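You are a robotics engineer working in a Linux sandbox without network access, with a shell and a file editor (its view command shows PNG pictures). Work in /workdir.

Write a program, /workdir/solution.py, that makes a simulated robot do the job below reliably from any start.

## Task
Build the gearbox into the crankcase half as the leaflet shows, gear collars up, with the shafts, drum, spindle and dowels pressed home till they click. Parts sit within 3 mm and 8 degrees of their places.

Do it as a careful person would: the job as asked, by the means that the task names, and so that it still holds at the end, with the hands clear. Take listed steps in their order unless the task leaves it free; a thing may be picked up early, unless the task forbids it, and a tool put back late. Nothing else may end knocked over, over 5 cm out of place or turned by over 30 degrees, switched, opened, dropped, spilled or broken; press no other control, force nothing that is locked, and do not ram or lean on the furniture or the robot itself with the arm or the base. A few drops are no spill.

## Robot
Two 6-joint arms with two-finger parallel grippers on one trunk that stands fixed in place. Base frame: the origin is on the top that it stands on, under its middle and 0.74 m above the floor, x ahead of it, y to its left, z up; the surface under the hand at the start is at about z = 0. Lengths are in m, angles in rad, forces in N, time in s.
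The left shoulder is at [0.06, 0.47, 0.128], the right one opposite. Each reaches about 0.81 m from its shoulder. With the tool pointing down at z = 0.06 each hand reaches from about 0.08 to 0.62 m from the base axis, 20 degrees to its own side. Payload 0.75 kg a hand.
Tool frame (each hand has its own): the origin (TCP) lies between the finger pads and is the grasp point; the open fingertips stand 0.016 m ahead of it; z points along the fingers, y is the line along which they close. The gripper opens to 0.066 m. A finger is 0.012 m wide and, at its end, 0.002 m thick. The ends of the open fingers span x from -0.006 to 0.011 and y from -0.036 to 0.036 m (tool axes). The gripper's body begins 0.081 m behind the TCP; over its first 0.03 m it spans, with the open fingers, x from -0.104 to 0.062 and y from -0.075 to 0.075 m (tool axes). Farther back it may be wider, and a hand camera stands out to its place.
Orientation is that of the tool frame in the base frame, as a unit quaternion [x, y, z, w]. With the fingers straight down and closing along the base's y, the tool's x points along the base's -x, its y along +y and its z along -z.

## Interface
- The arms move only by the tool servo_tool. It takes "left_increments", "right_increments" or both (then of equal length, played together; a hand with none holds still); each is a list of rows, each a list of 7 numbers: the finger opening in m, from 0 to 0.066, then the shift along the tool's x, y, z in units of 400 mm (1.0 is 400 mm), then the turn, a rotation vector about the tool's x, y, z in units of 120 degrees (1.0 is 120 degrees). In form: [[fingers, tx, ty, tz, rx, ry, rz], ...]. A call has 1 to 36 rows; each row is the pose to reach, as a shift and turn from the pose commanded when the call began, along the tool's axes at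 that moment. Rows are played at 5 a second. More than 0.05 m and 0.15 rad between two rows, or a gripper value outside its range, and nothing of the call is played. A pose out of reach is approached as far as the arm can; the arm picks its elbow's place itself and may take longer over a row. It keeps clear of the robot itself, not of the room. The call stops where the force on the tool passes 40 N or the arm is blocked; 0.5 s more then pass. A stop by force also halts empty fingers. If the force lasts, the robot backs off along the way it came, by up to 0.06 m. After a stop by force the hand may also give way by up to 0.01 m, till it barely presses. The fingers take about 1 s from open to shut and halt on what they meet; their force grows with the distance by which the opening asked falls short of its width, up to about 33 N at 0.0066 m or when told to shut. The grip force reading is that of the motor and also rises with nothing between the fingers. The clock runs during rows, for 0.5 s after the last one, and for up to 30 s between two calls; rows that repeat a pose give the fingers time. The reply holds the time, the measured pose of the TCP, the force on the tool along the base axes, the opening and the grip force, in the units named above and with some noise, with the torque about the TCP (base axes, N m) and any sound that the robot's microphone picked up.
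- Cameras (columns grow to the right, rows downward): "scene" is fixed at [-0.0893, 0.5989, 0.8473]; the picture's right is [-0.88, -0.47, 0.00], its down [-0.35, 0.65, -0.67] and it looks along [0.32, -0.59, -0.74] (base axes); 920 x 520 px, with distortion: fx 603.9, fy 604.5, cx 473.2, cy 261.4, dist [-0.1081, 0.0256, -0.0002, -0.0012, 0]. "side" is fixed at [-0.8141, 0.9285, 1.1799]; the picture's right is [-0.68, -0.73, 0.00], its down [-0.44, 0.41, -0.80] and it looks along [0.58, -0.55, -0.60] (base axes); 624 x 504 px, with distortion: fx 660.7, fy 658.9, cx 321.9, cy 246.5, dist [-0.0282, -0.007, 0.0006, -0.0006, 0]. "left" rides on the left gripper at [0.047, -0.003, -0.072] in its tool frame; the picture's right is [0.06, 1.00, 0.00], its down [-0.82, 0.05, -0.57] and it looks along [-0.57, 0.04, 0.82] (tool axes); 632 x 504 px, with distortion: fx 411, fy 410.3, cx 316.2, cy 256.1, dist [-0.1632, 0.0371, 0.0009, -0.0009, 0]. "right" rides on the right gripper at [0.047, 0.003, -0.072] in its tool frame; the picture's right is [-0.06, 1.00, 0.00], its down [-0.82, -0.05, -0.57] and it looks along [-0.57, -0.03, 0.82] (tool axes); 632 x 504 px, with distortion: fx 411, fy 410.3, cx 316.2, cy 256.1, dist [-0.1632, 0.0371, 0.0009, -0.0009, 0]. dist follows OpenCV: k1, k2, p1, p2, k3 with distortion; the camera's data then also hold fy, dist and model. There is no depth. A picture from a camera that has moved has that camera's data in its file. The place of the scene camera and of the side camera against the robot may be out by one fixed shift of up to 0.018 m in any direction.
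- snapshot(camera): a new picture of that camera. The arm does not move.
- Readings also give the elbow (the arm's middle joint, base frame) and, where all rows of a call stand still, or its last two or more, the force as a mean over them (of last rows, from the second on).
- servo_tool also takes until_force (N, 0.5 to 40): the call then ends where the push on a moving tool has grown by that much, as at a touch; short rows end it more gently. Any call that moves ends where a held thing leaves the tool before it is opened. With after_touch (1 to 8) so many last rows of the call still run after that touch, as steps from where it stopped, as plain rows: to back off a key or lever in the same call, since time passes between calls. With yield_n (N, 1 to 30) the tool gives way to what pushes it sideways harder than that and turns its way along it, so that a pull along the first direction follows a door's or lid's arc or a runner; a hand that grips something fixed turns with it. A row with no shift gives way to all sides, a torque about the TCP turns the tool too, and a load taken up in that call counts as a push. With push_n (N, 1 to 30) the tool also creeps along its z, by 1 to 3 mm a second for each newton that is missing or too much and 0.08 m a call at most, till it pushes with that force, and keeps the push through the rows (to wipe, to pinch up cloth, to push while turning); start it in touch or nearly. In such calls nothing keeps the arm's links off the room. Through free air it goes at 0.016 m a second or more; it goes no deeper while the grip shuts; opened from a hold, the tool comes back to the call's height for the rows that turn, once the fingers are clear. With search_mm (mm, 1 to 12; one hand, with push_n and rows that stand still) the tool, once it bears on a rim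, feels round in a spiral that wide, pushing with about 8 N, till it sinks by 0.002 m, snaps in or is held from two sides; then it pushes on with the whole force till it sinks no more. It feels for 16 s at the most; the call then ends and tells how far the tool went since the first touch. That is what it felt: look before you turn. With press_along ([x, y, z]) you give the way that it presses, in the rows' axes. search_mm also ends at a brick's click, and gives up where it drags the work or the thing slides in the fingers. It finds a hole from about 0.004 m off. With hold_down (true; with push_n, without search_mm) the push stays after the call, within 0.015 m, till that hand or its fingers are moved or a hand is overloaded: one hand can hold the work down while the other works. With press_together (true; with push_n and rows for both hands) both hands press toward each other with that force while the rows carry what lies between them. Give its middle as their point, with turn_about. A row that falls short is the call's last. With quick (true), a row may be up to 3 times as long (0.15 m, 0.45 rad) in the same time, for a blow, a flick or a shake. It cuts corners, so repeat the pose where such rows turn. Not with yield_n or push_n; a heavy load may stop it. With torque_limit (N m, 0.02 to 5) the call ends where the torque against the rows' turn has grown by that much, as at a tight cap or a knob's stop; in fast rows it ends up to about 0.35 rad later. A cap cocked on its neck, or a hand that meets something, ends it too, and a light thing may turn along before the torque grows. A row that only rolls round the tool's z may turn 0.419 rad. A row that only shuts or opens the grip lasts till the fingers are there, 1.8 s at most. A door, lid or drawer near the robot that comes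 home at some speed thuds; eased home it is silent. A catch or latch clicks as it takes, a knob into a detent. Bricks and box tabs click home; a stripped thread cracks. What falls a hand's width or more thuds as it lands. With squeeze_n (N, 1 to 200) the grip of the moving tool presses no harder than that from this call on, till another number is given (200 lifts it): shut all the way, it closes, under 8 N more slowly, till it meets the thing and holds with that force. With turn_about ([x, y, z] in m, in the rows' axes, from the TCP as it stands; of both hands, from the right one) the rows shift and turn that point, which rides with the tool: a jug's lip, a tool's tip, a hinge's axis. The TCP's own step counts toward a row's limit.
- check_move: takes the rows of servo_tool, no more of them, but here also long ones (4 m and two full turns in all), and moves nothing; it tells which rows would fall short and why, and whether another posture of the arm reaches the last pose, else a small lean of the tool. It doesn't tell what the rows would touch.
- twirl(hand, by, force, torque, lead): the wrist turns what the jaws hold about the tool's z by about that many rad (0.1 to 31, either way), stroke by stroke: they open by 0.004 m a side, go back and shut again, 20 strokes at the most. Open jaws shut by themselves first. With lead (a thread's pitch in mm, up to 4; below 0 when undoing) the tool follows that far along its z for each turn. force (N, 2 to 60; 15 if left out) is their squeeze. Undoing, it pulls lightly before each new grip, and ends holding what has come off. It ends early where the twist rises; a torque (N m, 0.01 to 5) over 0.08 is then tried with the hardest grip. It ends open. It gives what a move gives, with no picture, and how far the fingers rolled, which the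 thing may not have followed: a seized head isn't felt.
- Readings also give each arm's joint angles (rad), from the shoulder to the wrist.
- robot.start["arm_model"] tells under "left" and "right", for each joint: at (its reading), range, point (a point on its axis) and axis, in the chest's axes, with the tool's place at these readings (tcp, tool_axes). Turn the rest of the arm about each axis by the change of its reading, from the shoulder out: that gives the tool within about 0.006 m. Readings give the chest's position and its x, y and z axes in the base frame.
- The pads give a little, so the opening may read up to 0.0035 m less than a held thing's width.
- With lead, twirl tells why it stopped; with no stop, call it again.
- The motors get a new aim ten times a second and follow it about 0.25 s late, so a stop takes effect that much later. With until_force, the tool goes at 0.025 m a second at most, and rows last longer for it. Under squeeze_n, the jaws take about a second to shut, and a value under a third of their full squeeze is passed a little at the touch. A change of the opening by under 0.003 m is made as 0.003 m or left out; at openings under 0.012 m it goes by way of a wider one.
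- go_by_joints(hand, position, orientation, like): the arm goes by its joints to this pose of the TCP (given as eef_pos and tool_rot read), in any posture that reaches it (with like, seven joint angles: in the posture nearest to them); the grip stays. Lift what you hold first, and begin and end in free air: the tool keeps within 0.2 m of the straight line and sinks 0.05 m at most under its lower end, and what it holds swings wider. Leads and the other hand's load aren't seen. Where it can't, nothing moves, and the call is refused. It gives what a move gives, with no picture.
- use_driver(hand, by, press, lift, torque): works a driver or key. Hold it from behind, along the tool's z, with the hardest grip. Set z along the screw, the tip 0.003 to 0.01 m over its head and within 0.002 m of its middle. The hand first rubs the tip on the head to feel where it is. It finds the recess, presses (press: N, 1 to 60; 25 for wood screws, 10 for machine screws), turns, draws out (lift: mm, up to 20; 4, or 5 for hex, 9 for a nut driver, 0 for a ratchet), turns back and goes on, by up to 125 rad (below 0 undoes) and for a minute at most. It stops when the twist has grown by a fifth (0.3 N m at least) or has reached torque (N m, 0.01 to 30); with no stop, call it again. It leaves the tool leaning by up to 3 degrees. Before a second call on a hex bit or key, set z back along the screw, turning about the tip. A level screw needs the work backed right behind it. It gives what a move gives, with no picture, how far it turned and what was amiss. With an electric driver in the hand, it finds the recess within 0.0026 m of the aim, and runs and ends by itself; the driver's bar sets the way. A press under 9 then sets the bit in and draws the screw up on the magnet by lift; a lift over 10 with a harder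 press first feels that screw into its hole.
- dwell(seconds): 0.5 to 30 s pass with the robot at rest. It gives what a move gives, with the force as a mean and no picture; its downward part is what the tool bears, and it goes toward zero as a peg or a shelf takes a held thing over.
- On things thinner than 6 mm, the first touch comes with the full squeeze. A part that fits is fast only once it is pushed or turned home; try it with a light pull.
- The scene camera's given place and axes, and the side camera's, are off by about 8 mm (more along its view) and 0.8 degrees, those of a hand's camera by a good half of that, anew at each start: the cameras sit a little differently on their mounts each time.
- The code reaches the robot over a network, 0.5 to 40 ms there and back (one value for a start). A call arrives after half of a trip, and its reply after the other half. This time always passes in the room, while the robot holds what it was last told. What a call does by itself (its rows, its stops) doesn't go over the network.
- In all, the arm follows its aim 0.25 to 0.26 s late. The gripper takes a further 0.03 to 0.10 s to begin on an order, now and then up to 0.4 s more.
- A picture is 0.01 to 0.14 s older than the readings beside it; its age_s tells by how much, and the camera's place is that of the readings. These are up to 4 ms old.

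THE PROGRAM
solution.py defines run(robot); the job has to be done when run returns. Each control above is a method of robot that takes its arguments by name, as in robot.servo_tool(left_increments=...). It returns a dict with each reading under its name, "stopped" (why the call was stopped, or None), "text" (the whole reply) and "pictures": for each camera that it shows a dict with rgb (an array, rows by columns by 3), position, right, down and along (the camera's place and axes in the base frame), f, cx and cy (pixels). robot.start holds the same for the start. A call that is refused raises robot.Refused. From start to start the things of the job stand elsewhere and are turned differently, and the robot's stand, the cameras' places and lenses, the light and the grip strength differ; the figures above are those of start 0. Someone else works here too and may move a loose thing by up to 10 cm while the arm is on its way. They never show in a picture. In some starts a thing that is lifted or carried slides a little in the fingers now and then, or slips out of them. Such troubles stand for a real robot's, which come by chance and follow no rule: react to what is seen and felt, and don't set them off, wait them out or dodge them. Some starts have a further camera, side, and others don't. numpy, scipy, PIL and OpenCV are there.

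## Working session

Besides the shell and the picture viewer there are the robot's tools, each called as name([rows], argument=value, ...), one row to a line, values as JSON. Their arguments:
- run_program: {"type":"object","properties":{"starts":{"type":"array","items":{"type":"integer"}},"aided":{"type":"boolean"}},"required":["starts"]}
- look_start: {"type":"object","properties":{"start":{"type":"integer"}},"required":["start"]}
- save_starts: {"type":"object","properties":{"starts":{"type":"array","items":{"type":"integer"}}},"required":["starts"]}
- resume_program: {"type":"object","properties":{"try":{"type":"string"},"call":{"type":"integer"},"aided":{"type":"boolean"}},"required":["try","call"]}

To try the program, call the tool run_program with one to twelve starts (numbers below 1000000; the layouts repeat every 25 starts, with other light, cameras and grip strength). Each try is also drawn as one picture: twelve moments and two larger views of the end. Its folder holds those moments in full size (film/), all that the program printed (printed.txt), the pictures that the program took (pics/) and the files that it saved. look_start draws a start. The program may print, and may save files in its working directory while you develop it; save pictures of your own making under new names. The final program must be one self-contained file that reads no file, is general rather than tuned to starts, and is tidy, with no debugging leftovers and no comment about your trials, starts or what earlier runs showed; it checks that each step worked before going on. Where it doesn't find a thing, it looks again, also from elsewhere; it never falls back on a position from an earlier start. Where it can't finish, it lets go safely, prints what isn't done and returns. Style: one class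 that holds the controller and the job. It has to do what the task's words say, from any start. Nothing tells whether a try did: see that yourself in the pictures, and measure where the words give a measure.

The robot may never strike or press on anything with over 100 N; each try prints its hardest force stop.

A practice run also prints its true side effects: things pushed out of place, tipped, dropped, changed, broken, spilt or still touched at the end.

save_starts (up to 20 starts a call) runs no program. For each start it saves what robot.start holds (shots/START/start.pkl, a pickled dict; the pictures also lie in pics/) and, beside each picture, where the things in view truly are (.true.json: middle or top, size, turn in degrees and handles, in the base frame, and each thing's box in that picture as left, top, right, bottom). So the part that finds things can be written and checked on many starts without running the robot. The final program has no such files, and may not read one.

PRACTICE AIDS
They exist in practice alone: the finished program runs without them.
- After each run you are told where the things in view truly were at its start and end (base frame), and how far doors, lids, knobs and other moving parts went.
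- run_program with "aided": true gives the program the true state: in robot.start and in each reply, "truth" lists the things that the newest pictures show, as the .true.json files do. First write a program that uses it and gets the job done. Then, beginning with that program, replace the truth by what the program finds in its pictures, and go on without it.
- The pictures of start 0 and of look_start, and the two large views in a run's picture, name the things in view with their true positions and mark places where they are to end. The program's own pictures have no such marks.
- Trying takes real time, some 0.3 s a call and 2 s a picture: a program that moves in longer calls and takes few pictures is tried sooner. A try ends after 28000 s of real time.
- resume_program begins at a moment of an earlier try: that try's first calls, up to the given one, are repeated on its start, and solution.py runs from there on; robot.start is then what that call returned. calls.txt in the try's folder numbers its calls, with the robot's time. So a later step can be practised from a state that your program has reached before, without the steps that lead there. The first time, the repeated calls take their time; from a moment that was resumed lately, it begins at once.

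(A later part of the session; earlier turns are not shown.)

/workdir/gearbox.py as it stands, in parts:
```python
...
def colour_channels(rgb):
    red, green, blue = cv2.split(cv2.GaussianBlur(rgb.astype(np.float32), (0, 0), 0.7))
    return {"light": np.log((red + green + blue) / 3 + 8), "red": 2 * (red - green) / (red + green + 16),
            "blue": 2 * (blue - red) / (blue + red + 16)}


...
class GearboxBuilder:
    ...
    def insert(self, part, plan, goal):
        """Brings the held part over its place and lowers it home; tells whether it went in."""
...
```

```bash
cd /workdir && sed -n 420,760p gearbox.py
```

```text
            rows, misses, trust = [], [], []
            for view, pixels, normals, slopes in linearised(weights):
                steps = np.arange(-reach - 0.5, reach + 0.6, 0.5)
                match, strength = edge_match(view, pixels[:, None] + steps[:, None] * normals[:, None], normals[:, None])
                middle = strength[:, 1:-1]
                peaks = (middle >= strength[:, :-2]) & (middle > strength[:, 2:]) & (match[:, 1:-1] > 0.3)
                merit = peaks * np.sqrt(middle) * match[:, 1:-1] / (1 + (steps[1:-1] / reach) ** 2)
                best, each = merit.argmax(1) + 1, np.arange(len(pixels))
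                before, peak, after = (strength[each, best + k] for k in (-1, 0, 1))
                misses.append(steps[best] + 0.25 * (before - after) / np.minimum(before - 2 * peak + after, -1e-9))
                trust.append(np.where(merit.max(1) > 0, match[each, best], 0))
                rows.append(np.einsum("nak,na->nk", slopes, normals))
            rows, misses, trust = map(np.concatenate, (rows, misses, trust))
            misses, step = np.where(trust > 0, misses, 0), np.zeros(len(freedom))
            for _ in range(4):
                weight = 0.3 * trust / (1 + ((misses - rows @ step) / (0.4 + reach / 5)) ** 2)
                step = np.linalg.solve(rows.T * weight @ rows + np.eye(len(freedom)), rows.T * weight @ misses - weights)
            weights = weights + step
        found = (trust * np.exp(-(misses - rows @ step) ** 2 / 2)).sum() / max(len(trust), 40)
        return found - 0.002 * weights @ weights, weights, found

    trials = np.random.default_rng(0).normal(size=(2500, len(freedom)))
    scores = -0.004 * (trials ** 2).sum(1)
    for view, pixels, normals, slopes in linearised(np.zeros(len(freedom))):
        some = slice(None, None, len(pixels) // 120 + 1)
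        field = edge_field(view) / (abs(edge_field(view)) + 0.025 ** 2)
        field = cv2.GaussianBlur(field.real, (0, 0), 1.5) + 1j * cv2.GaussianBlur(field.imag, (0, 0), 1.5)
        spots = (pixels[some] + np.einsum("nak,tk->tna", slopes[some], trials)).round().astype(int)
        values = field[spots[..., 1].clip(0, field.shape[0] - 1), spots[..., 0].clip(0, field.shape[1] - 1)]
        scores += (values @ (normals[some, 0] - 1j * normals[some, 1]) ** 2).real / max(values.shape[1], 30) / len(views)
    starts = [np.zeros(len(freedom)), *trials[np.argsort(-scores)[:3]]]
    _, weights, _ = max((refine(start, (4, 3, 2)) for start in starts), key=lambda result: result[0])
    _, weights, found = refine(weights, (2, 2))
    return pose @ motion(weights @ freedom), found


def freedoms(pose, frame, shifts, turns):
    """Twists of a part at `pose`, along and about the axes of another frame, of the sizes given."""
    local = inverse(pose) @ frame
    axes, origin = local[:3, :3].T, local[:3, 3]
    twists = [np.r_[axis * size, 0, 0, 0] for axis, size in zip(axes, shifts)]
    twists += [np.r_[np.cross(origin, axis), axis] * size * DEG for axis, size in zip(axes, turns)]
    return np.array([twist for twist in twists if twist.any()])


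# ---------------------------------------------------------------- the case

CASE_CIRCLES = (
    (0, 0, 40, 12.85, "red", -1), (0, 0, 40, 9.2, "red", 1), (0, -40, 40, 12.85, "red", -1), (0, -40, 40, 9.2, "red", 1),
    (6, 72, 38.3, 21.4, "red", -1), (6, 72, 38.3, 15.5, "red", 1), (0, 0, 40, 19.2, "light", -1),
    (0, -40, 40, 19.2, "light", -1), (6, 72, 38.3, 33.3, "light", -1), (-23.7, -77.9, 40, 12.1, "light", -1),
    (63, -20, 40, 12.1, "light", -1), (-50, 72, 55, 9.8, "light", -1), (52, -94, 55, 9.8, "light", -1))
PLATE = np.array([[-80.0, -135.0], [110.0, -135.0], [110.0, 130.0], [-80.0, 130.0]])
PLATE_TOP = 8.0


def case_edges(eye):
    """Edge samples of the case for an eye in its frame: points, outward normals, channels, signs."""
    angles = np.linspace(0, 2 * np.pi, 48, endpoint=False)
    spokes = np.c_[np.cos(angles), np.sin(angles), 0 * angles]
    groups = [(np.array([x, y, z]) + radius * spokes, spokes, channel, sign)
              for x, y, z, radius, channel, sign in CASE_CIRCLES]
    for start, end in zip(PLATE, np.roll(PLATE, -1, 0)):
        outward = unit(np.array([end[1] - start[1], start[0] - end[0], 0]))
        height = 0.0 if (eye[:2] - start) @ outward[:2] > 0 else PLATE_TOP
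        groups.append((np.linspace([*start, height], [*end, height], 32)[1:-1], np.tile(outward, (30, 1)), "red", -1))
    return (np.concatenate([group[0] for group in groups]), np.concatenate([group[1] for group in groups]),
            np.concatenate([[group[2]] * len(group[0]) for group in groups]),
            np.concatenate([[group[3]] * len(group[0]) for group in groups]))


def find_seals(view):
    """A rough pose of the case from the red seals of its two small bearings, or None."""
    contours, nesting = cv2.findContours((view.channels["red"] > 0.45).astype(np.uint8),
                                         cv2.RETR_CCOMP, cv2.CHAIN_APPROX_NONE)
    seals = []
    for hole, links in zip(contours, nesting[0] if contours else ()):
        if links[3] < 0 or len(hole) < 24 or not 0.25 < cv2.contourArea(hole) / cv2.contourArea(contours[links[3]]) < 0.75:
            continue
        rim = onto_level(view, contours[links[3]][:, 0], 40)[:, :2]
        centre = np.linalg.lstsq(np.c_[2 * rim, np.ones(len(rim))], (rim ** 2).sum(1), rcond=None)[0][:2]
        radii = np.linalg.norm(rim - centre, axis=1)
        if 9 < radii.mean() < 17 and radii.std() < 0.1 * radii.mean() and centre[0] < 520:
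            seals.append(centre)
    if len(seals) != 2:
        return None
    counter, main = sorted(seals, key=lambda centre: centre[1])
    step = main - counter
    if not 30 < np.linalg.norm(step) < 50:
        return None
    eye = view.camera[:3, 3]
    origin = eye + (np.r_[main, 40] - eye) * 40 / np.linalg.norm(step)
    return shift(*origin) @ turn(Z * np.arctan2(-step[0], step[1])) @ shift(z=-40)


def fit_case(view, pose):
    """Fits the case's edges from a rough pose; gives the pose and its covariance, or None."""
    for reach, count in ((4, 192), (8, 288), (8, None), (6, None), (4, None), (3, None), (2, None), (2, None)):
        points, normals, channels, signs = (item[:count] for item in case_edges(carry(inverse(pose), view.camera[:3, 3])))
        pixels = project(view, carry(pose, points))
        along = unit(project(view, carry(pose, points + 0.1 * np.cross(Z, normals))) - pixels)
        across = np.c_[along[:, 1], -along[:, 0]]
        across *= np.sign(((project(view, carry(pose, points + 0.1 * normals)) - pixels) * across).sum(1))[:, None]
        steps = np.arange(-reach - 1, reach + 1.1, 0.5)
        lines = pixels[:, None] + steps[:, None] * across[:, None]
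        profile = np.where((channels == "red")[:, None], sample(view.channels["red"], lines) / 2,
                           sample(view.channels["light"], lines))
        slope = (profile[:, 2:] - profile[:, :-2]) * signs[:, None]
        best = np.clip(slope.argmax(1), 1, slope.shape[1] - 2)
        before, peak, after = (slope[np.arange(len(best)), best + k] for k in (-1, 0, 1))
        offset = steps[1:-1][best] + 0.25 * (before - after) / np.minimum(before - 2 * peak + after, -1e-9)
        good = ((peak > 0.04) & (peak >= before) & (peak >= after) & (pixels > 3).all(1)
                & (pixels < np.array(view.rgb.shape[1::-1]) - 4).all(1))
        found = (pixels + offset[:, None] * across)[good]

        def misfit(twist):
            moved = project(view, carry(pose @ motion(twist * [1, 1, 1, .01, .01, .01]), points[good]))
            return np.r_[((moved - found) * across[good]).sum(1), 0.05 * twist]

        fit = least_squares(misfit, np.zeros(6), loss="cauchy", f_scale=max(0.3, reach / 6), max_nfev=12)
        pose = pose @ motion(fit.x * [1, 1, 1, .01, .01, .01])
    close = abs(fit.fun) < 0.5
    if close.sum() < 300 or np.median(abs(fit.fun)) > 0.42:
        return None
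    jacobian = fit.jac[close] / [1, 1, 1, .01, .01, .01]
    return pose, np.linalg.inv(jacobian.T @ jacobian)


class GearboxBuilder:
    """The controller of both arms, and the job."""

    def __init__(self, robot):
        self.robot = robot
        self.reading = dict(robot.start)
        self.offsets = {hand: np.zeros(6) for hand in SIDE}
        self.mount = {hand: CAMERA_MOUNT[hand].copy() for hand in SIDE}
        self.lead = {hand: np.zeros(6) for hand in SIDE}
        self.opening = {hand: min(66.0, self.width(hand)) for hand in SIDE}
        self.case = None
        self.sightings = []
        self.fixtures = [Record(pose=np.eye(4), solids=ROBOT)]
        self.parts = []
        self.held = None

    # ------------------------------------------------------------ readings

    def width(self, hand):
        return 1000 * self.reading[hand + "_width"]

    def joints(self, hand):
        """The motors' angles, sharpened by the finer reading of the tool's position."""
        joints = np.delete(np.array(self.reading[hand + "_joint angles"], float), 2)
        tool, points, axes = arm_chain(hand, joints)
        jacobian = np.cross(axes, tool[:3, 3] - points).T
        miss = 1000 * np.array(self.reading[hand + "_eef_pos"]) - tool[:3, 3]
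        return joints + jacobian.T @ np.linalg.solve(jacobian @ jacobian.T + 1e3 * np.eye(3), miss)

    def true_tool(self, hand, joints, offsets=None):
        offsets = self.offsets[hand] if offsets is None else offsets
        return arm_chain(hand, joints + offsets)[0]

    def tool(self, hand):
        return self.true_tool(hand, self.joints(hand))

    def joints_for(self, hand, pose):
        return arm_joints(hand, pose) - self.offsets[hand]

    def view_of(self, hand, picture):
        read = np.eye(4)
        u, _, vt = np.linalg.svd(np.c_[picture["right"], picture["down"], picture["along"]])
        read[:3, :3], read[:3, 3] = u @ vt, 1000 * np.asarray(picture["position"])
        joints = arm_joints(hand, read @ inverse(CAMERA_MOUNT[hand]))
        tool = self.true_tool(hand, joints)
        return Record(hand=hand, joints=joints, tool=tool, camera=tool @ self.mount[hand], rgb=picture["rgb"],
                      width=self.width(hand), channels=colour_channels(picture["rgb"]),
                      focal=np.array([picture["f"], picture["fy"]]), distortion=np.asarray(picture["dist"], float),
                      centre=np.array([picture["cx"], picture["cy"]]) - 0.5)

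    def look(self, hand):
        return self.view_of(hand, self.robot.snapshot(camera=hand)["pictures"][hand])

    # ------------------------------------------------------------ moving

    def command(self, hand):
        """The joint angles that the motors aim at."""
        joints = self.joints(hand)
        return joints - sag_and_play(hand, joints)[0] + self.lead[hand]

    def send(self, hand, poses, way, hold=1, touching=False, **options):
        """Sends poses for the motors to aim at; `way` is the direction in which each joint is to end its move."""
        start, before = self.joints(hand), arm_chain(hand, self.command(hand))[0]
        origin, rows = inverse(before), []
        for pose in poses:
            step = twist_of(inverse(before) @ pose)
            count = int(max(np.linalg.norm(step[:3]) / 46, np.linalg.norm(step[3:]) / 0.14)) + 1
            for share in np.arange(1, count + 1) / count:
                twist = twist_of(origin @ before @ motion(share * step))
                rows.append([self.opening[hand] / 1000, *(twist[:3] / 400).tolist(), *(twist[3:] / (120 * DEG)).tolist()])
            before = pose
        self.reading = self.robot.servo_tool(**{hand + "_increments": rows + rows[-1:] * hold}, **options)
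        end = self.joints(hand)
        sag, play = sag_and_play(hand, end)
        lead = (arm_joints(hand, before) - end + sag + np.pi) % (2 * np.pi) - np.pi
        if self.reading["stopped"]:
            lead = np.zeros(6)
        elif not touching:
            lead = np.where((abs(end - start) > 2e-3) & (way != 0), way * play, np.clip(lead, -play, play))
        self.lead[hand] = lead
        return self.reading["stopped"]

    def play(self, hand, path, push=0.0, **options):
        """Sends a joint path, leading each joint by its sag, its friction and the push asked for."""
        last, way, poses = self.joints(hand), np.zeros(6), []
        for joints in path:
            moving = abs(joints - last) > 5e-4
            way, last = np.where(moving, np.sign(joints - last), way), np.where(moving, joints, last)
            sag, play = sag_and_play(hand, joints)
            poses.append(arm_chain(hand, joints - sag + way * play + push)[0])
        return self.send(hand, poses, way, **options)

    def slide(self, hand, point, place, speed=2.5, **options):
        """Brings a point of the tool straight to a place nearby by shifts alone, which the arm follows best."""
        joints, lead, way, poses = self.joints(hand), self.lead[hand], np.zeros(6), []
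        aim, start = arm_chain(hand, self.command(hand))[0], carry(self.tool(hand), point)
        for target in np.linspace(start, place, int(np.linalg.norm(place - start) / speed) + 2)[1:]:
            sag, play = sag_and_play(hand, joints)
            for _ in range(25):
                lead = (arm_joints(hand, aim) + sag - joints + np.pi) % (2 * np.pi) - np.pi
                step = lead - np.clip(lead, -play, play)
                miss = target - carry(self.true_tool(hand, joints + step), point)
                if np.linalg.norm(miss) < 0.1:
                    break
                aim = shift(*0.8 * miss) @ aim
            joints, way = joints + step, np.sign(step)
            poses.append(aim)
        return self.send(hand, poses, way, **options)

    def strain(self, hand, point, force):
        """How far the motors must lead for the arm to exert a force at a point."""
        _, points, axes = arm_chain(hand, self.joints(hand) + self.offsets[hand])
        return np.cross(axes, point - points) @ force / 1000 / JOINT_STIFFNESS

    def follow(self, hand, corners, speed=30.0, **options):
        """Moves through the joint angles given, easing in and out; gives the reason for a stop."""
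        corners = np.array([self.joints(hand), *corners])
        dense = np.concatenate([np.linspace(a, b, 6, endpoint=False) for a, b in zip(corners, corners[1:])] + [corners[-1:]])
        poses = [arm_chain(hand, joints)[0] for joints in dense]
        twists = np.array([twist_of(inverse(a) @ b) for a, b in zip(poses, poses[1:])])
        cost = np.maximum(np.linalg.norm(twists[:, :3], axis=1) / speed, np.linalg.norm(twists[:, 3:], axis=1) / 0.11)
        progress = np.r_[0, np.cumsum(cost + 1e-9)]
        count = int(np.ceil(progress[-1] + 2 * min(progress[-1], 1.0)))
        pace = np.minimum(np.minimum(np.arange(1, count + 1), np.arange(count, 0, -1)), 3)
        marks = np.cumsum(pace) / pace.sum() * progress[-1]
        path = np.array([np.interp(marks, progress, angles) for angles in dense.T]).T
        for piece in np.array_split(path, -(-count // 31)):
            stopped = self.play(hand, piece, **options)
            if stopped:
                return stopped
        return None

    def straight(self, hand, pose, start=None):
        """Joint angles along the straight line to a pose."""
        start = self.tool(hand) if start is None else start
        twist = twist_of(inverse(start) @ pose)
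        count = int(max(np.linalg.norm(twist[:3]) / 20, np.linalg.norm(twist[3:]) / 0.15)) + 1
        return [self.joints_for(hand, start @ motion(twist * (k + 1) / count)) for k in range(count)]

    def close_in(self, hand, point, place, tolerance=0.55, leeway=2.5):
        """Comes down on a place in ever shorter steps, until the point of the tool stands over it."""
        for _ in range(8):
            miss = carry(self.tool(hand), point) - place
            if np.hypot(miss[0], miss[1]) < tolerance and abs(miss[2]) < leeway:
                break
            stopped = self.slide(hand, point, place + Z * max(0.0, 0.5 * miss[2] - 0.5), 5)
            if stopped:
                return stopped
        return None

    def set_fingers(self, hand, opening, **options):
        rows = 2 + int(abs(opening - self.width(hand)) / 13)
        self.opening[hand] = opening
        self.reading = self.robot.servo_tool(**{hand + "_increments": [[opening / 1000, 0, 0, 0, 0, 0, 0]] * rows}, **options)

    # ------------------------------------------------------------ calibration

    def viewpoint(self, hand, target, distance, attitude, above=0.25):
        """The tool pose from which the target shows `above` the picture's middle, clear of the fingers."""
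        camera = attitude @ self.mount[hand]
        line = unit(camera[:3, 2] - above * camera[:3, 1])
        return shift(*(np.asarray(target) - distance * line - camera[:3, 3])) @ attitude

    def sight_case(self, view):
        rough = find_seals(view)
        fitted = None if rough is None else fit_case(view, rough)
        if fitted is not None:
            covariance = fitted[1] + np.diag([0.1, 0.1, 0.1, 4e-4, 4e-4, 4e-4]) ** 2
            self.sightings.append(Record(hand=view.hand, joints=view.joints, seen=inverse(view.camera) @ fitted[0],
                                         weight=np.linalg.cholesky(np.linalg.inv(covariance)).T))
        return fitted is not None

    def calibrate(self):
        """Looks at the case from several sides with each hand, then solves for the arms' errors."""
        target = np.array([350.0, -55.0, 40.0])
        for hand in ("right", "left"):
            self.park(OTHER[hand])
            for roll, lean, distance in ((0, 15, 270), (-50, 15, 230), (-100, 25, 220), (0, 35, 250),
                                         (50, 15, 230), (100, 25, 220), (170, 25, 230), (0, 5, 200)):
                bearing = np.arctan2(*(target - SHOULDER[hand])[1::-1])
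                attitude = turn(Z * bearing) @ turn(-Y * lean * DEG) @ pointing_down(roll * DEG)
                pose = within_reach(hand, self.viewpoint(hand, target, distance, attitude))
                self.follow(hand, [self.joints_for(hand, pose)])
                view = self.look(hand)
                if self.sight_case(view) and len(self.sightings) == 1:
                    target = carry(view.camera @ self.sightings[0].seen, [10, -10, 40])
        return self.solve_calibration()

    def solve_calibration(self):
        """Finds the joint offsets, the camera mounts and the case's pose that explain all sightings."""
        spread = np.r_[np.full(6, 0.03), np.full(3, 4.0), np.full(3, 0.005)]
        spread = np.r_[spread, spread, 100.0, 100.0, 0.3, 0.3]

        def unpack(values):
            values = values * spread
            arms = {hand: (values[k:k + 6], CAMERA_MOUNT[hand] @ motion(values[k + 6:k + 12]))
                    for hand, k in zip(SIDE, (0, 12))}
            return arms, shift(350 + values[24], values[25], values[26]) @ turn(Z * values[27])

        def misfit(values):
            arms, case = unpack(values)
            errors = [s.weight @ twist_of(inverse(self.true_tool(s.hand, s.joints, arms[s.hand][0])
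                                                  @ arms[s.hand][1] @ s.seen) @ case) for s in self.sightings]
            return np.concatenate([*errors, values])

        fit = least_squares(misfit, least_squares(misfit, np.zeros(28), max_nfev=6).x, loss="soft_l1", f_scale=2, max_nfev=15)
        arms, self.case = unpack(fit.x)
        for hand, (offsets, mount) in arms.items():
            self.offsets[hand], self.mount[hand] = offsets, mount
        return fit

    # ------------------------------------------------------------ planning
```

```bash
cd /workdir && sed -n 760,1010p gearbox.py; cat exp.py harness.py truthworld.py; cat solution.py | tail -50
```

```text
    def gaps(self, points, leave_out=None):
        """The distance from the points to the table and to each thing near them."""
        gaps = [points[:, 2].min()]
        low, high = points.min(0), points.max(0)
        for thing in self.fixtures + self.parts:
            if thing is leave_out or thing is self.held or thing.pose is None:
                continue
            solids = np.asarray(thing.solids)
            centres = carry(thing.pose, np.c_[solids[:, :2], solids[:, 6:].mean(1)])
            extents = np.linalg.norm(np.c_[solids[:, 3:5] + solids[:, 5:6], (solids[:, 7] - solids[:, 6]) / 2], axis=1)
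            near = np.linalg.norm(np.clip(centres, low, high) - centres, axis=1) < extents + 20
            if near.any():
                close = (abs(points - centres[near].mean(0)) < np.ptp(centres[near], axis=0) + extents[near].max() + 20).all(1)
                if close.any():
                    gaps.append(distances(solids[near], carry(inverse(thing.pose), points[close])).min())
        return np.array(gaps)

    def stance_cost(self, hand, pose, opening, rise, part=None):
        """How awkward it is to bring the hand straight down to a pose from `rise` above; inf if it can't."""
        joints, raised = self.joints_for(hand, pose), self.joints_for(hand, shift(z=rise) @ pose)
        margin = min(joint_margin(joints), joint_margin(raised))
        if margin < 0.04 or abs(joints - raised).max() > 1.0:
            return np.inf
        points = carry(pose, hand_skin(opening))
        floor = points[-len(HAND_BODY):, 2].min()
        if floor < 2 or points[:, 2].min() < 0.5:
            return np.inf
        gaps = np.r_[floor, self.gaps(points, part)[1:]]
        if gaps.min() < 0.4:
            return np.inf
        stretch, lean = 0.6 / (joints[2] - 0.2), np.arccos(min(1.0, -pose[2, 2]))
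        return ((4 / gaps) ** 1.5).sum() + 0.15 / margin + stretch ** 3 + 1.5 * lean ** 2 + 0.1 * joints[3] ** 2

    def holds(self, part, pose):
        """Ways to take a part that is at a pose: tool poses, each with the width between the pads."""
        shape, origin, axis = part.model, pose[:3, 3], pose[:3, 2]
        headings, leans = np.arange(0, 360, 10) * DEG, np.arange(-50, 51, 10) * DEG
        if abs(axis[2]) < 0.7:
            along, radius = {"drum": (54, 15), "dowel": (15.5, 5)}.get(shape.kind, (shape.height - 20, 7.5))
            x, y, z = origin + along * axis
            reach = min(9.0, z - 1.3)
            sites = [(x, y, z - reach, z + reach, 2 * radius, np.arctan2(axis[1], axis[0]) + np.array([0, np.pi]))]
            leans = np.arange(-70, 71, 5) * DEG
        else:
            square = np.arctan2(pose[1, 0], pose[0, 0]) + np.array([0, np.pi])
            leans = leans[leans > 15 * DEG] if shape.kind == "shaft" else leans
            spans = {"gear": [(1.5, 10, 2 * shape.radius, headings)], "fork": [(5.5, 16, 16, headings)],
                     "washer": [(-2.5, 4.5, 26, headings)], "shaft": [(36, 54, 15, headings)],
                     "strainer": [(24, 34, 5, square), (24, 34, 36, square + np.pi / 2)]}.get(shape.kind, [])
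            sites = [(*(origin + axis * (low + high) / 2)[:2], origin[2] + low, origin[2] + high, *rest) for low, high, *rest in spans]
        return [(pinch_pose(*site, pointing_down(heading, lean)), width)
                for *site, width, headings in sites for lean in leans for heading in headings]

    def best_release(self, hand, part, grip, width, goal, known):
        """The cheapest pose in which to let go of a part held at `grip`, with its cost."""
        count = 1 if goal.fixed else {"fork": 1, "strainer": 2}.get(part.model.kind, 36)
        best = np.inf, None
        for drop in goal.drops:
            for spin in np.arange(count) * 2 * np.pi / count:
                pose = shift(z=drop) @ goal.pose @ turn(Z * spin)
                tool = pose @ grip
                key = hand, *np.round(tool[:3].ravel() * np.tile([20, 20, 20, 0.5], 3)).astype(int)
                if key not in known:
                    known[key] = self.stance_cost(hand, tool, min(66, width + 7), goal.above - pose[2, 3], part)
                best = min(best, (known[key] + 0.5 * (drop - goal.drops[0]), pose), key=lambda option: option[0])
            if best[0] < 6:
                break
        return best

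    def plan(self, part, pose, goal, hands=tuple(SIDE)):
        """The cheapest way to take a part at a pose and bring it straight down to its goal, or None."""
        known, plans = {}, []
        for hand in hands:
            for tool, width in self.holds(part, pose):
                if joint_margin(self.joints_for(hand, tool)) < 0.04:
                    continue
                grip, opening = inverse(pose) @ tool, min(66, width + 14)
                cost, _ = self.best_release(hand, part, grip, width, goal, known)
                if cost < min((plan.cost for plan in plans), default=np.inf):
                    cost += self.stance_cost(hand, tool, opening, 40, part)
                    plans.append(Record(cost=cost, hand=hand, grip=grip, width=width, opening=opening))
        best = min(plans, key=lambda plan: plan.cost, default=None)
        return best if best and best.cost < np.inf else None

    def goal_of(self, stage):
        return Record(pose=self.case @ shift(*stage.place, stage.seat) @ turn(Z * stage.yaw), drops=stage.drops,
                      entry=stage.entry, above=max(stage.entry + 8, 112), fixed=False)

    def route(self, hand, goal):
        """Joint angles up from where the hand is, across at the lowest safe height, and down to the goal."""
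        start, points = self.tool(hand), hand_skin(self.width(hand))[::2]
        if self.held is not None and self.held.hand == hand:
            points = np.r_[points, carry(inverse(self.held.grip), self.held.model.skin)]

        def level(pose, height):
            return within_reach(hand, shift(z=height - pose[2, 3]) @ pose)

        routes = []
        for height in np.arange(max(start[2, 3], goal[2, 3]), 345, 20):
            first, last = self.joints_for(hand, level(start, height)), self.joints_for(hand, level(goal, height))
            count = int(abs((last - first) * [40, 25, 20, 8, 12, 8]).max()) + 2
            across = [level(self.true_tool(hand, joints), height) for joints in np.linspace(first, last, count)]
            path = [self.joints_for(hand, pose) for pose in
                    [level(start, z) for z in np.arange(start[2, 3], height, 20)[1:]] + across
                    + [level(goal, z) for z in np.arange(goal[2, 3], height, 20)[::-1]]]
            if min(map(joint_margin, path)) < 0 or abs(np.diff(path, axis=0)).max() > 1.0:
                continue
            room = min(self.gaps(carry(pose, points)).min() for pose in across)
            routes.append((min(room, 14), -height, path))
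            if room >= 14:
                break
        if not routes:
            return [self.joints_for(hand, goal)]
        return max(routes, key=lambda route: route[:2])[2]

    def travel(self, hand, goal):
        return self.follow(hand, self.route(hand, goal))

    def park(self, hand):
        self.travel(hand, shift(280, -400 * SIDE[hand], 250) @ pointing_down(15 * DEG * SIDE[hand]))

    def glide(self, hand, pose, speed=8.0, **options):
        return self.follow(hand, self.straight(hand, pose), speed, **options)

    def make_way(self, hand):
        """Parks the other hand, unless it is parked."""
        if np.linalg.norm(self.tool(OTHER[hand])[:3, 3] - [280, 400 * SIDE[hand], 250]) > 25:
            self.park(OTHER[hand])

    # ------------------------------------------------------------ searching

    def look_down(self, x, y, distance=310):
        """A picture of a place on the table, from as nearly overhead as a hand gets with ease."""
        options = []
        for hand in SIDE:
            now = self.joints(hand)
            for heading in np.arange(0, 360, 30) * DEG:
                for lean in np.array([-45, -32, -20, -8, 5, 18]) * DEG:
                    pose = self.viewpoint(hand, (x, y, 0), distance, pointing_down(heading, lean))
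                    cost = ((lean + 20 * DEG) / 0.2) ** 2 + 0.4 * abs(self.joints_for(hand, pose) - now).sum()
                    options.append((cost + 0.01 * y * SIDE[hand], hand, pose))
        best = np.inf, None, None
        for cost, hand, pose in sorted(options, key=lambda option: option[0]):
            if cost < best[0]:
                best = min(best, (cost + self.stance_cost(hand, pose, 66, 0), hand, pose), key=lambda option: option[0])
        if best[1] is None:
            return None
        _, hand, pose = best
        self.make_way(hand)
        self.opening[hand] = 66
        self.travel(hand, pose)
        return self.look(hand)

    # ------------------------------------------------------------ handling

    def refit_resting(self, hand, part):
        """Measures anew where a part rests; tells whether it was found."""
        centre = shift(*carry(part.pose, Z * part.model.height / 2))
        keyed = part.model.kind in ("fork", "strainer") or abs(part.pose[2, 2]) < 0.7
        pose, found = fit_part([self.look(hand)], part.model, part.pose, freedoms(part.pose, centre, (2.5, 2.5, 0), (0, 0, 4 * keyed)))
        if found > 0.25:
            part.pose = pose
        return found > 0.25

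    def refit_held(self, part):
        """Measures anew how a part sits in the fingers, by the edges that stay put in its last pictures."""
        view = self.look(part.hand)
        part.fields = part.fields[-2:] + [edge_field(view)]
        view.edges = steady_edges(part.fields)
        pose, pads = view.tool @ inverse(part.grip), view.tool @ shift(z=10)
        pose, found = fit_part([view], part.model, pose, freedoms(pose, pads, (0.8, 0.3, 0.8), (0.5, 2.0, 0.5)))
        if found > 0.2:
            part.grip = inverse(pose) @ view.tool
        return found > 0.2

    def pick(self, part, plan):
        """Takes a part and lifts it clear; tells whether it is in the fingers."""
        hand, pads = plan.hand, Z * 10
        self.make_way(hand)
        self.opening[hand] = max(plan.opening, 50)
        self.travel(hand, shift(z=42) @ part.pose @ plan.grip)
        if not self.refit_resting(hand, part):
            return False
        grasp = part.pose @ plan.grip
        self.opening[hand] = plan.opening
        self.glide(hand, shift(z=14) @ grasp)
        self.close_in(hand, pads, carry(grasp, pads), 0.7, 1.2)
        self.set_fingers(hand, 0)
        if not -4 < self.width(hand) - plan.width < 2:
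            self.set_fingers(hand, plan.opening)
            self.glide(hand, shift(z=40) @ grasp)
            return False
        part.hand, part.grip, part.fields, self.held = hand, inverse(part.pose) @ self.tool(hand), [], part
        self.glide(hand, shift(z=25) @ self.tool(hand), 6)
        self.refit_held(part)
        return True

    def insert(self, part, plan, goal):
        """Brings the held part over its place and lowers it home; tells whether it went in."""
        hand = plan.hand
        _, release = self.best_release(hand, part, plan.grip, plan.width, goal, {})
        hover = shift(z=goal.entry + 3 - release[2, 3]) @ release
        self.travel(hand, shift(z=32) @ hover @ part.grip)
        self.refit_held(part)
        for offset in ((0, 0), (0, 0), (1.5, 0), (-1.5, 0), (0, 1.5), (0, -1.5)):
            self.glide(hand, shift(z=13) @ hover @ part.grip, 5)
            self.refit_held(part)
            foot, place = inverse(part.grip)[:3, 3], hover[:3, 3] + [*offset, 0]
            self.close_in(hand, foot, place)
            self.slide(hand, foot, place - Z * 4)
            for depth in (goal.entry - 7, goal.entry - 15, release[2, 3]):
                place[2] = max(depth, release[2, 3])
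                self.slide(hand, foot, place, 4, touching=True)
                short = carry(self.tool(hand), foot)[2] - release[2, 3]
                if short < 2.5:
                    return True
                if short > place[2] - release[2, 3] + 4.5:
                    break
            self.glide(hand, shift(z=goal.entry + 24 - carry(self.tool(hand), foot)[2]) @ self.tool(hand), 6)
        return False

    def let_go(self, part, plan, pose):
        hand = part.hand
        self.set_fingers(hand, min(66, plan.width + 7))
        part.pose, part.fields, self.held = pose, [], None
        self.glide(hand, within_reach(hand, shift(z=max(135 - self.tool(hand)[2, 3], 30)) @ self.tool(hand)))

    def press_home(self, hand, part):
        """Presses on a part's top with the shut fingertips until it clicks; tells whether it did."""
        top, tip = carry(part.pose, Z * (part.model.height + 2)), np.array([2.5, 0, 16])
        stances = [shift(*top) @ pointing_down(heading * DEG, lean * DEG) @ shift(*-tip)
                   for lean in (0, 8, -8, 15, -15) for heading in range(0, 360, 15)]
        stance = min(stances, key=lambda pose: self.stance_cost(hand, pose, 0, 30, part))
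        self.opening[hand] = 0
        self.travel(hand, shift(z=18) @ stance)
        self.close_in(hand, tip, top + Z * 4, 0.8)
        self.slide(hand, tip, top - Z * 2, touching=True)
        rest, clicked = self.joints(hand), False
        for force in (8, 16, 22, 27, 32):
            self.play(hand, [rest] * 2, hold=2, touching=True, push=self.strain(hand, top, -Z * force))
            clicked = "heard" in self.reading["text"]
            if clicked or self.reading["stopped"]:
                break
        self.play(hand, [rest], touching=True)
        self.glide(hand, shift(z=30) @ self.tool(hand))
        return clicked
from gearbox import *
from harness import *
from truthworld import *
def hl(T):
    h=np.arctan2(-T[0,1],T[1,1]); return round(h/DEG),round(np.arctan2(T[0,2]*np.cos(h)+T[1,2]*np.sin(h),-T[2,2])/DEG)
class Exp(GearboxBuilder):
    def log(s,*a): s.robot.log(*a)
    def look(s,h):
        v=super().look(h); s.last=v; return v
    def keep(s,tag,part,before,after):
        v=Record(**{k:x for k,x in vars(s.last).items() if k not in('channels','edges','hidden')}); v.steady=s.last.edges if tag=='held' else None; v.tag=tag; v.n=s.robot.n; v.name=part.name; v.expect=before; v.fitted=after
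        c=carry(after,[19.5*(part.name=='shift fork'),0,part.model.height/2]); d=twist_of(inverse(s.last.tool)@after@inverse(before)@s.last.tool); msg=''
        ts=[t for t in s.robot.truth or [] if t['name']==part.name]
        if ts:
            t=min(ts,key=lambda t:np.linalg.norm(1000*np.array(t['centre'])-c)); msg='truth-fit %s tilt %s yaw %s'%(1000*np.array(t['centre'])-c,t['tilt'],t['yaw'])
        s.log('  ',tag,'moved',after[:3,3]-before[:3,3],'rot',d[3:]/DEG,'tilt %.1f'%(np.arccos(after[2,2].clip(-1,1))/DEG),'found %.2f'%FOUND[0],msg)
        os.makedirs('v',exist_ok=True); pickle.dump(v,open('v/%03d.pkl'%v.n,'wb'))
    def refit_resting(s,h,p):
        b=p.pose; r=super().refit_resting(h,p); s.keep('rest',p,b,p.pose); return r
    def refit_held(s,p):
        g=p.grip; r=super().refit_held(p); s.keep('held',p,s.last.tool@inverse(g),s.last.tool@inverse(p.grip)); return r
    trail=None
    def close_in(s,h,pt,place,*a,**k):
        s.trail=[]; r=super().close_in(h,pt,place,*a,**k); e=carry(s.tool(h),pt)-place
        s.log('   close_in',' '.join('%.1f'%x for x in s.trail),'->',e); s.trail=None; return r
    def slide(s,h,pt,place,*a,**k):
        if s.trail is not None: s.trail.append(np.hypot(*(carry(s.tool(h),pt)-place)[:2]))
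        r=super().slide(h,pt,place,*a,**k)
        if s.trail is None: s.log('   slide to z %.1f'%place[2],'miss',carry(s.tool(h),pt)-place,'F',np.round(s.reading[h+'_wrist_force']))
        return r
    def play(s,h,path,**k):
        r=super().play(h,path,**k)
        if 'push' in k: s.log('   push',carry(s.tool(h),[2.5,0,16])-s.case[:3,3],'F',np.round(s.reading.get(h+'_mean force',s.reading[h+'_wrist_force'])))
        return r
    def send(s,h,poses,way,**k):
        q0=s.joints(h); l0=s.lead[h].copy(); c0=s.command(h); r=super().send(h,poses,way,**k)
        pickle.dump((s.robot.n,h,q0,l0,c0,np.array([arm_joints(h,p) for p in poses]),way,s.joints(h),k.get('touching',False)),open('moves.pkl','ab')); return r
    def set_fingers(s,h,o,**k):
        T=s.tool(h); super().set_fingers(h,o,**k); s.log('   fingers %.0f -> %.1f'%(o,s.width(h)),'tool moved',s.tool(h)[:3,3]-T[:3,3])
    def report(s,h,p):
        s.look(h); s.keep('after',p,p.pose,p.pose)
import gearbox
FOUND=[0]; _fit=gearbox.fit_part
def _f(*a,**k):
    r=_fit(*a,**k); FOUND[0]=r[1]; return r
gearbox.fit_part=_f
def checkpoint(b,k):
    b.last=None; pickle.dump((k,b.robot.n,state(b)),open('ck%02d.pkl'%k,'wb')); b.log('== checkpoint',k)
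def boot(robot,cls,ck=None):
    if ck:
        k,n,st=pickle.load(open('/workdir/runs/'+ck,'rb')); b=cls(Proxy(robot,n)); b.__dict__.update(st); return b,k
    return cls(Proxy(robot)),None
"""Dev only: logging proxy, checkpoints."""
import pickle, time, os, re, traceback, numpy as np
np.set_printoptions(precision=1, suppress=True, linewidth=170)
class Proxy:
    def __init__(s, robot, n0=0):
        s._r=robot; s.start=robot.start; s.Refused=robot.Refused; s.n=n0; s.f=open('log.txt','w'); s.t0=time.time(); s.truth=robot.start.get('truth'); s.spent={}
    def log(s,*a):
        print('[%d %.0fs]'%(s.n,time.time()-s.t0),*a,file=s.f,flush=True)
    def __getattr__(s,name):
        fn=getattr(s._r,name)
        def call(**kw):
            t=time.time(); r=fn(**kw); s.n+=1; s.spent[name]=s.spent.get(name,0)+time.time()-t
            if r.get('truth') is not None: s.truth=r['truth']
            if name!='snapshot':
                extra=[l for l in r['text'].split('\n') if not re.match(r'(t:|left_|right_|chest |left joints allow|right joints allow)',l) and l.strip()]
                if extra or r.get('stopped'): s.log('   <%s>'%name,r.get('stopped'),'|',' / '.join(extra)[:300])
            return r
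        return call
def state(b): return {k:v for k,v in b.__dict__.items() if k not in('robot','reading')}
"""Dev only: world from the true state."""
from gearbox import *
import json,glob,pickle
def part_pose(t):
    m=MODELS[t['name']]; c=1000*np.array(t['centre']); yaw=t['yaw']*DEG
    if t['name']=='shift fork': return shift(*c)@turn(Z*yaw)@shift(-19.5,0,-8)
    if t['tilt']>45:
        T=shift(*c)@turn(Z*yaw)@turn(Y*t['tilt']*DEG)@shift(z=-m.height/2); return T
    return shift(*c)@turn(Z*(yaw if t['name']=='oil strainer' else 0))@shift(z=-m.height/2-(.5 if m.kind=='shaft' else 0))
def furnish(b,truth):
    b.parts=[Record(name=t['name'],model=MODELS[t['name']],solids=MODELS[t['name']].solids,pose=part_pose(t),seated=False) for t in truth if t['name'] in MODELS]
    P={}
    for p in b.parts: P.setdefault(p.name,p)
    T={t['name']:t for t in truth}
    b.fixtures=b.fixtures[:1]+[Record(pose=b.case,solids=CASE),Record(pose=b.case@shift(180,18,0)@turn(Y*25*DEG),solids=[block((0,0),(250,0),450,0,320)]),
      Record(pose=b.case,solids=[block((-600,-760),(600,-760),400,0,900),block((600,-800),(600,800),400,0,900)])]
    if 'mainshaft' in T:
        t=T['mainshaft']; R=shift(*(1000*np.array(t['centre'][:2])))@turn(Z*t['yaw']*DEG)@shift(77); b.fixtures.append(Record(pose=R,solids=SHAFT_RACK))
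        if 'kick spindle' not in P: b.parts.append(Record(name='kick spindle',model=MODELS['kick spindle'],solids=MODELS['kick spindle'].solids,pose=shift(*carry(R,[83,0,6])),seated=False))
    if 'oil strainer' in T:
        t=T['oil strainer']; b.fixtures.append(Record(pose=shift(*(1000*np.array(t['centre'][:2])))@turn(Z*t['yaw']*DEG)@shift(-33,28),solids=WASHER_RACK))
def layout_truth(n):
    best={}
    for f in glob.glob(f'/workdir/shots/{n}/pics/*.true.json'):
        for t in json.load(open(f))['things']: best[(t['name'],tuple(t['centre']))]=t
    return list(best.values())
import sys; sys.path.insert(0,'/workdir')
from exp import *
class E2(Exp):
    saved=[]
    def look(s,h):
        v=super().look(h); s.saved.append(Record(**{k:x for k,x in vars(v).items() if k!='channels'})); return v
SURVEY = ((520,0),(330,160),(130,110),(150,320),(350,350),(480,190),(600,340),(130,-90),(320,-190),(160,-290),(350,-390),(480,-210),(600,-350))
def run(robot):
    b,k=boot(robot,E2)
    fit=b.calibrate(); b.log(b.case[:3,3],len(b.sightings),'rms',np.sqrt(np.mean(fit.fun**2)))
    for v in b.saved: v.tool=b.true_tool(v.hand,v.joints); v.camera=v.tool@b.mount[v.hand]
    furnish(b,[]); b.fixtures.append(Record(pose=np.eye(4),solids=[block((100,0),(700,0),900,0,115)]))
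    for x,y in SURVEY:
        v=b.look_down(x,y)
        if v: b.log(x,y,v.hand,hl(v.tool),v.camera[:3,3])
    pickle.dump((b.saved,b.case,b.offsets,b.mount),open('survey.pkl','wb'))
```

```bash
cd /workdir && cat mont.py fits.py tmp/ortho.py tmp/v7.py; ls runs | tail -20; ls runs/022_start0
```

```text
import cv2, numpy as np, sys
def mont(files, cols, out, scale=1.0, crop=None, labels=True):
    ims=[]
    for f in files:
        im=cv2.imread(f) if isinstance(f,str) else f
        if im is None: im=np.zeros((100,100,3),np.uint8)
        if crop: im=im[crop[1]:crop[3],crop[0]:crop[2]]
        im=cv2.resize(im,None,fx=scale,fy=scale,interpolation=cv2.INTER_AREA if scale<1 else cv2.INTER_CUBIC)
        if labels and isinstance(f,str): cv2.putText(im,f[-28:],(3,12),0,0.4,(0,255,255),1)
        ims.append(im)
    h=max(i.shape[0] for i in ims); w=max(i.shape[1] for i in ims)
    rows=(len(ims)+cols-1)//cols
    M=np.zeros((rows*h,cols*w,3),np.uint8)
    for k,i in enumerate(ims):
        M[(k//cols)*h:(k//cols)*h+i.shape[0],(k%cols)*w:(k%cols)*w+i.shape[1]]=i
    cv2.imwrite(out,M)
if __name__=='__main__':
    mont(sys.argv[4:],int(sys.argv[2]),sys.argv[1],float(sys.argv[3]))
"""Dev: overlays of fits. usage: fits.py run n n n"""
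import sys
from show import *
ims=[]
ns=sys.argv[2:] or sorted(int(f[-7:-4]) for f in glob.glob(f'/workdir/runs/{sys.argv[1]}*/v/*.pkl'))
for n in ns:
    v=prep(load(sys.argv[1],n)); ims.append(overlay(v,MODELS[v.name],[v.expect,v.fitted],size=400 if len(ns)<7 else 300,text=f'{n} {v.tag} {v.name}'))
mont(ims,3 if len(ns)<7 else 5,'/workdir/tmp/m.png')
import sys; sys.path.insert(0,'/workdir')
import pickle
from gearbox import *
from mont import mont
def fixed_view(p):
    cam=np.eye(4); u,_,vt=np.linalg.svd(np.c_[p['right'],p['down'],p['along']]); cam[:3,:3]=u@vt; cam[:3,3]=1000*np.array(p['position'])
    return Record(camera=cam,rgb=p['rgb'],focal=np.array([p['f'],p['fy']]),centre=np.array([p['cx'],p['cy']])-.5,distortion=np.array(p['dist'],float))
def ortho(v,x0=-200,x1=1000,y0=-800,y1=800,s=4,z=0):
    xs=np.arange(x1,x0,-s); ys=np.arange(y1,y0,-s); G=np.stack([*np.meshgrid(xs,ys,indexing='ij'),np.full((len(xs),len(ys)),z)],-1)
    px=project(v,G).astype(np.float32); return cv2.remap(v.rgb[...,::-1].copy(),px[...,0],px[...,1],cv2.INTER_LINEAR)
if __name__=='__main__':
  ims=[]
  for n in range(25):
    s=pickle.load(open(f'shots/{n}/start.pkl','rb')); im=ortho(fixed_view(s['pictures']['scene']))
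    im=np.clip(im*1.3,0,255).astype(np.uint8)
    for y in (-600,-470,0,470): cv2.line(im,((800-y)//4,0),((800-y)//4,300),(0,255,255),1)
    for x in (0,800): cv2.line(im,(0,(1000-x)//4),(400,(1000-x)//4),(0,255,255),1)
    cv2.putText(im,str(n),(3,15),0,.6,(0,255,0),2); ims.append(im)
  mont(ims,5,'tmp/m.png')
import sys; sys.path.insert(0,'/workdir')
import pickle
from gearbox import *
from mont import mont
class Rb: pass
def load():
    L=pickle.load(open('/workdir/runs/007_start3/log.pkl','rb')); r=Rb(); r.start=L[0]['r']; b=GearboxBuilder(r)
    S=pickle.load(open('/workdir/tmp/sight.pkl','rb')); b.sightings=S['runs/007_start3']+S['runs/008_start3']; b.solve_calibration()
    V=[]
    for l in L:
        b.reading=l['r']; v=b.view_of(l['cam'],l['pic']); del v.channels; V.append(v)
    pickle.dump((V,b.case),open('/workdir/tmp/v7.pkl','wb'))
def plane(v,o,u,w,u0,u1,w0,w1,s,step=10,gamma=.7):
    us=np.arange(u0,u1,1/s); ws=np.arange(w1,w0,-1/s); W,U=np.meshgrid(ws,us,indexing='ij')
    P=np.asarray(o)+U[...,None]*u+W[...,None]*w
    px=project(v,P).astype(np.float32); im=cv2.remap(v.rgb[...,::-1].copy(),px[...,0],px[...,1],cv2.INTER_CUBIC)
    im=(255*(im/255.)**gamma).astype(np.uint8); g=im.copy()
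    for a in range(int(np.ceil(u0/step))*step,int(u1),step): cv2.line(g,(int((a-u0)*s),0),(int((a-u0)*s),9999),(0,255,0),1); cv2.putText(g,str(a),(int((a-u0)*s)+2,12),0,.4,(0,0,255),1)
    for a in range(int(np.ceil(w0/step))*step,int(w1),step): cv2.line(g,(0,int((w1-a)*s)),(9999,int((w1-a)*s)),(0,255,0),1); cv2.putText(g,str(a),(2,int((w1-a)*s)-2),0,.4,(0,0,255),1)
    return cv2.addWeighted(im,.45,g,.55,0)
def facing(v,c,*a,**k):
    d=unit(np.r_[np.asarray(c)[:2]-v.camera[:2,3],0]); return plane(v,[c[0],c[1],0],np.cross(d,Z),Z,*a,**k)
if __name__=='__main__': load()
008_start5
009_start5
010_start5
011_start3
012_start3
013_start3
014_start3
015_start3
016_start3
017_start3
018_start3
019_start3
020_start3
021_start3
022_start0
022_start13
022_start15
022_start22
022_start6
022_start7
calls.txt
film
film.png
log.txt
moves.pkl
pics
printed.txt
solution.py
survey.pkl
```

```bash
cd /workdir && cat > tmp/sv.py <<'E'
import sys; sys.path.insert(0,'/workdir')
from gearbox import *
import pickle
from truthworld import *
def load(n,run='022'):
    views,case,off,mount=pickle.load(open(f'/workdir/runs/{run}_start{n}/survey.pkl','rb'))
    for v in views: v.channels=colour_channels(v.rgb)
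    return views,case
def mont(ims,cols,path='/workdir/tmp/m.png',scale=1):
    h=max(i.shape[0] for i in ims); w=max(i.shape[1] for i in ims)
    M=np.zeros((h*-(-len(ims)//cols),w*cols,3),np.uint8)
    for k,i in enumerate(ims):
        if i.ndim==2: i=np.dstack([i]*3)
        M[k//cols*h:k//cols*h+i.shape[0],k%cols*w:k%cols*w+i.shape[1]]=i
    if scale!=1: M=cv2.resize(M,None,fx=scale,fy=scale,interpolation=cv2.INTER_AREA if scale<1 else cv2.INTER_CUBIC)
    cv2.imwrite(path,M[...,::-1])
if __name__=='__main__':
    views,case=load(int(sys.argv[1]))
    mont([v.rgb for v in views[16:]],4,scale=0.75)
E
python tmp/sv.py 0
```

```text
(no output)
```

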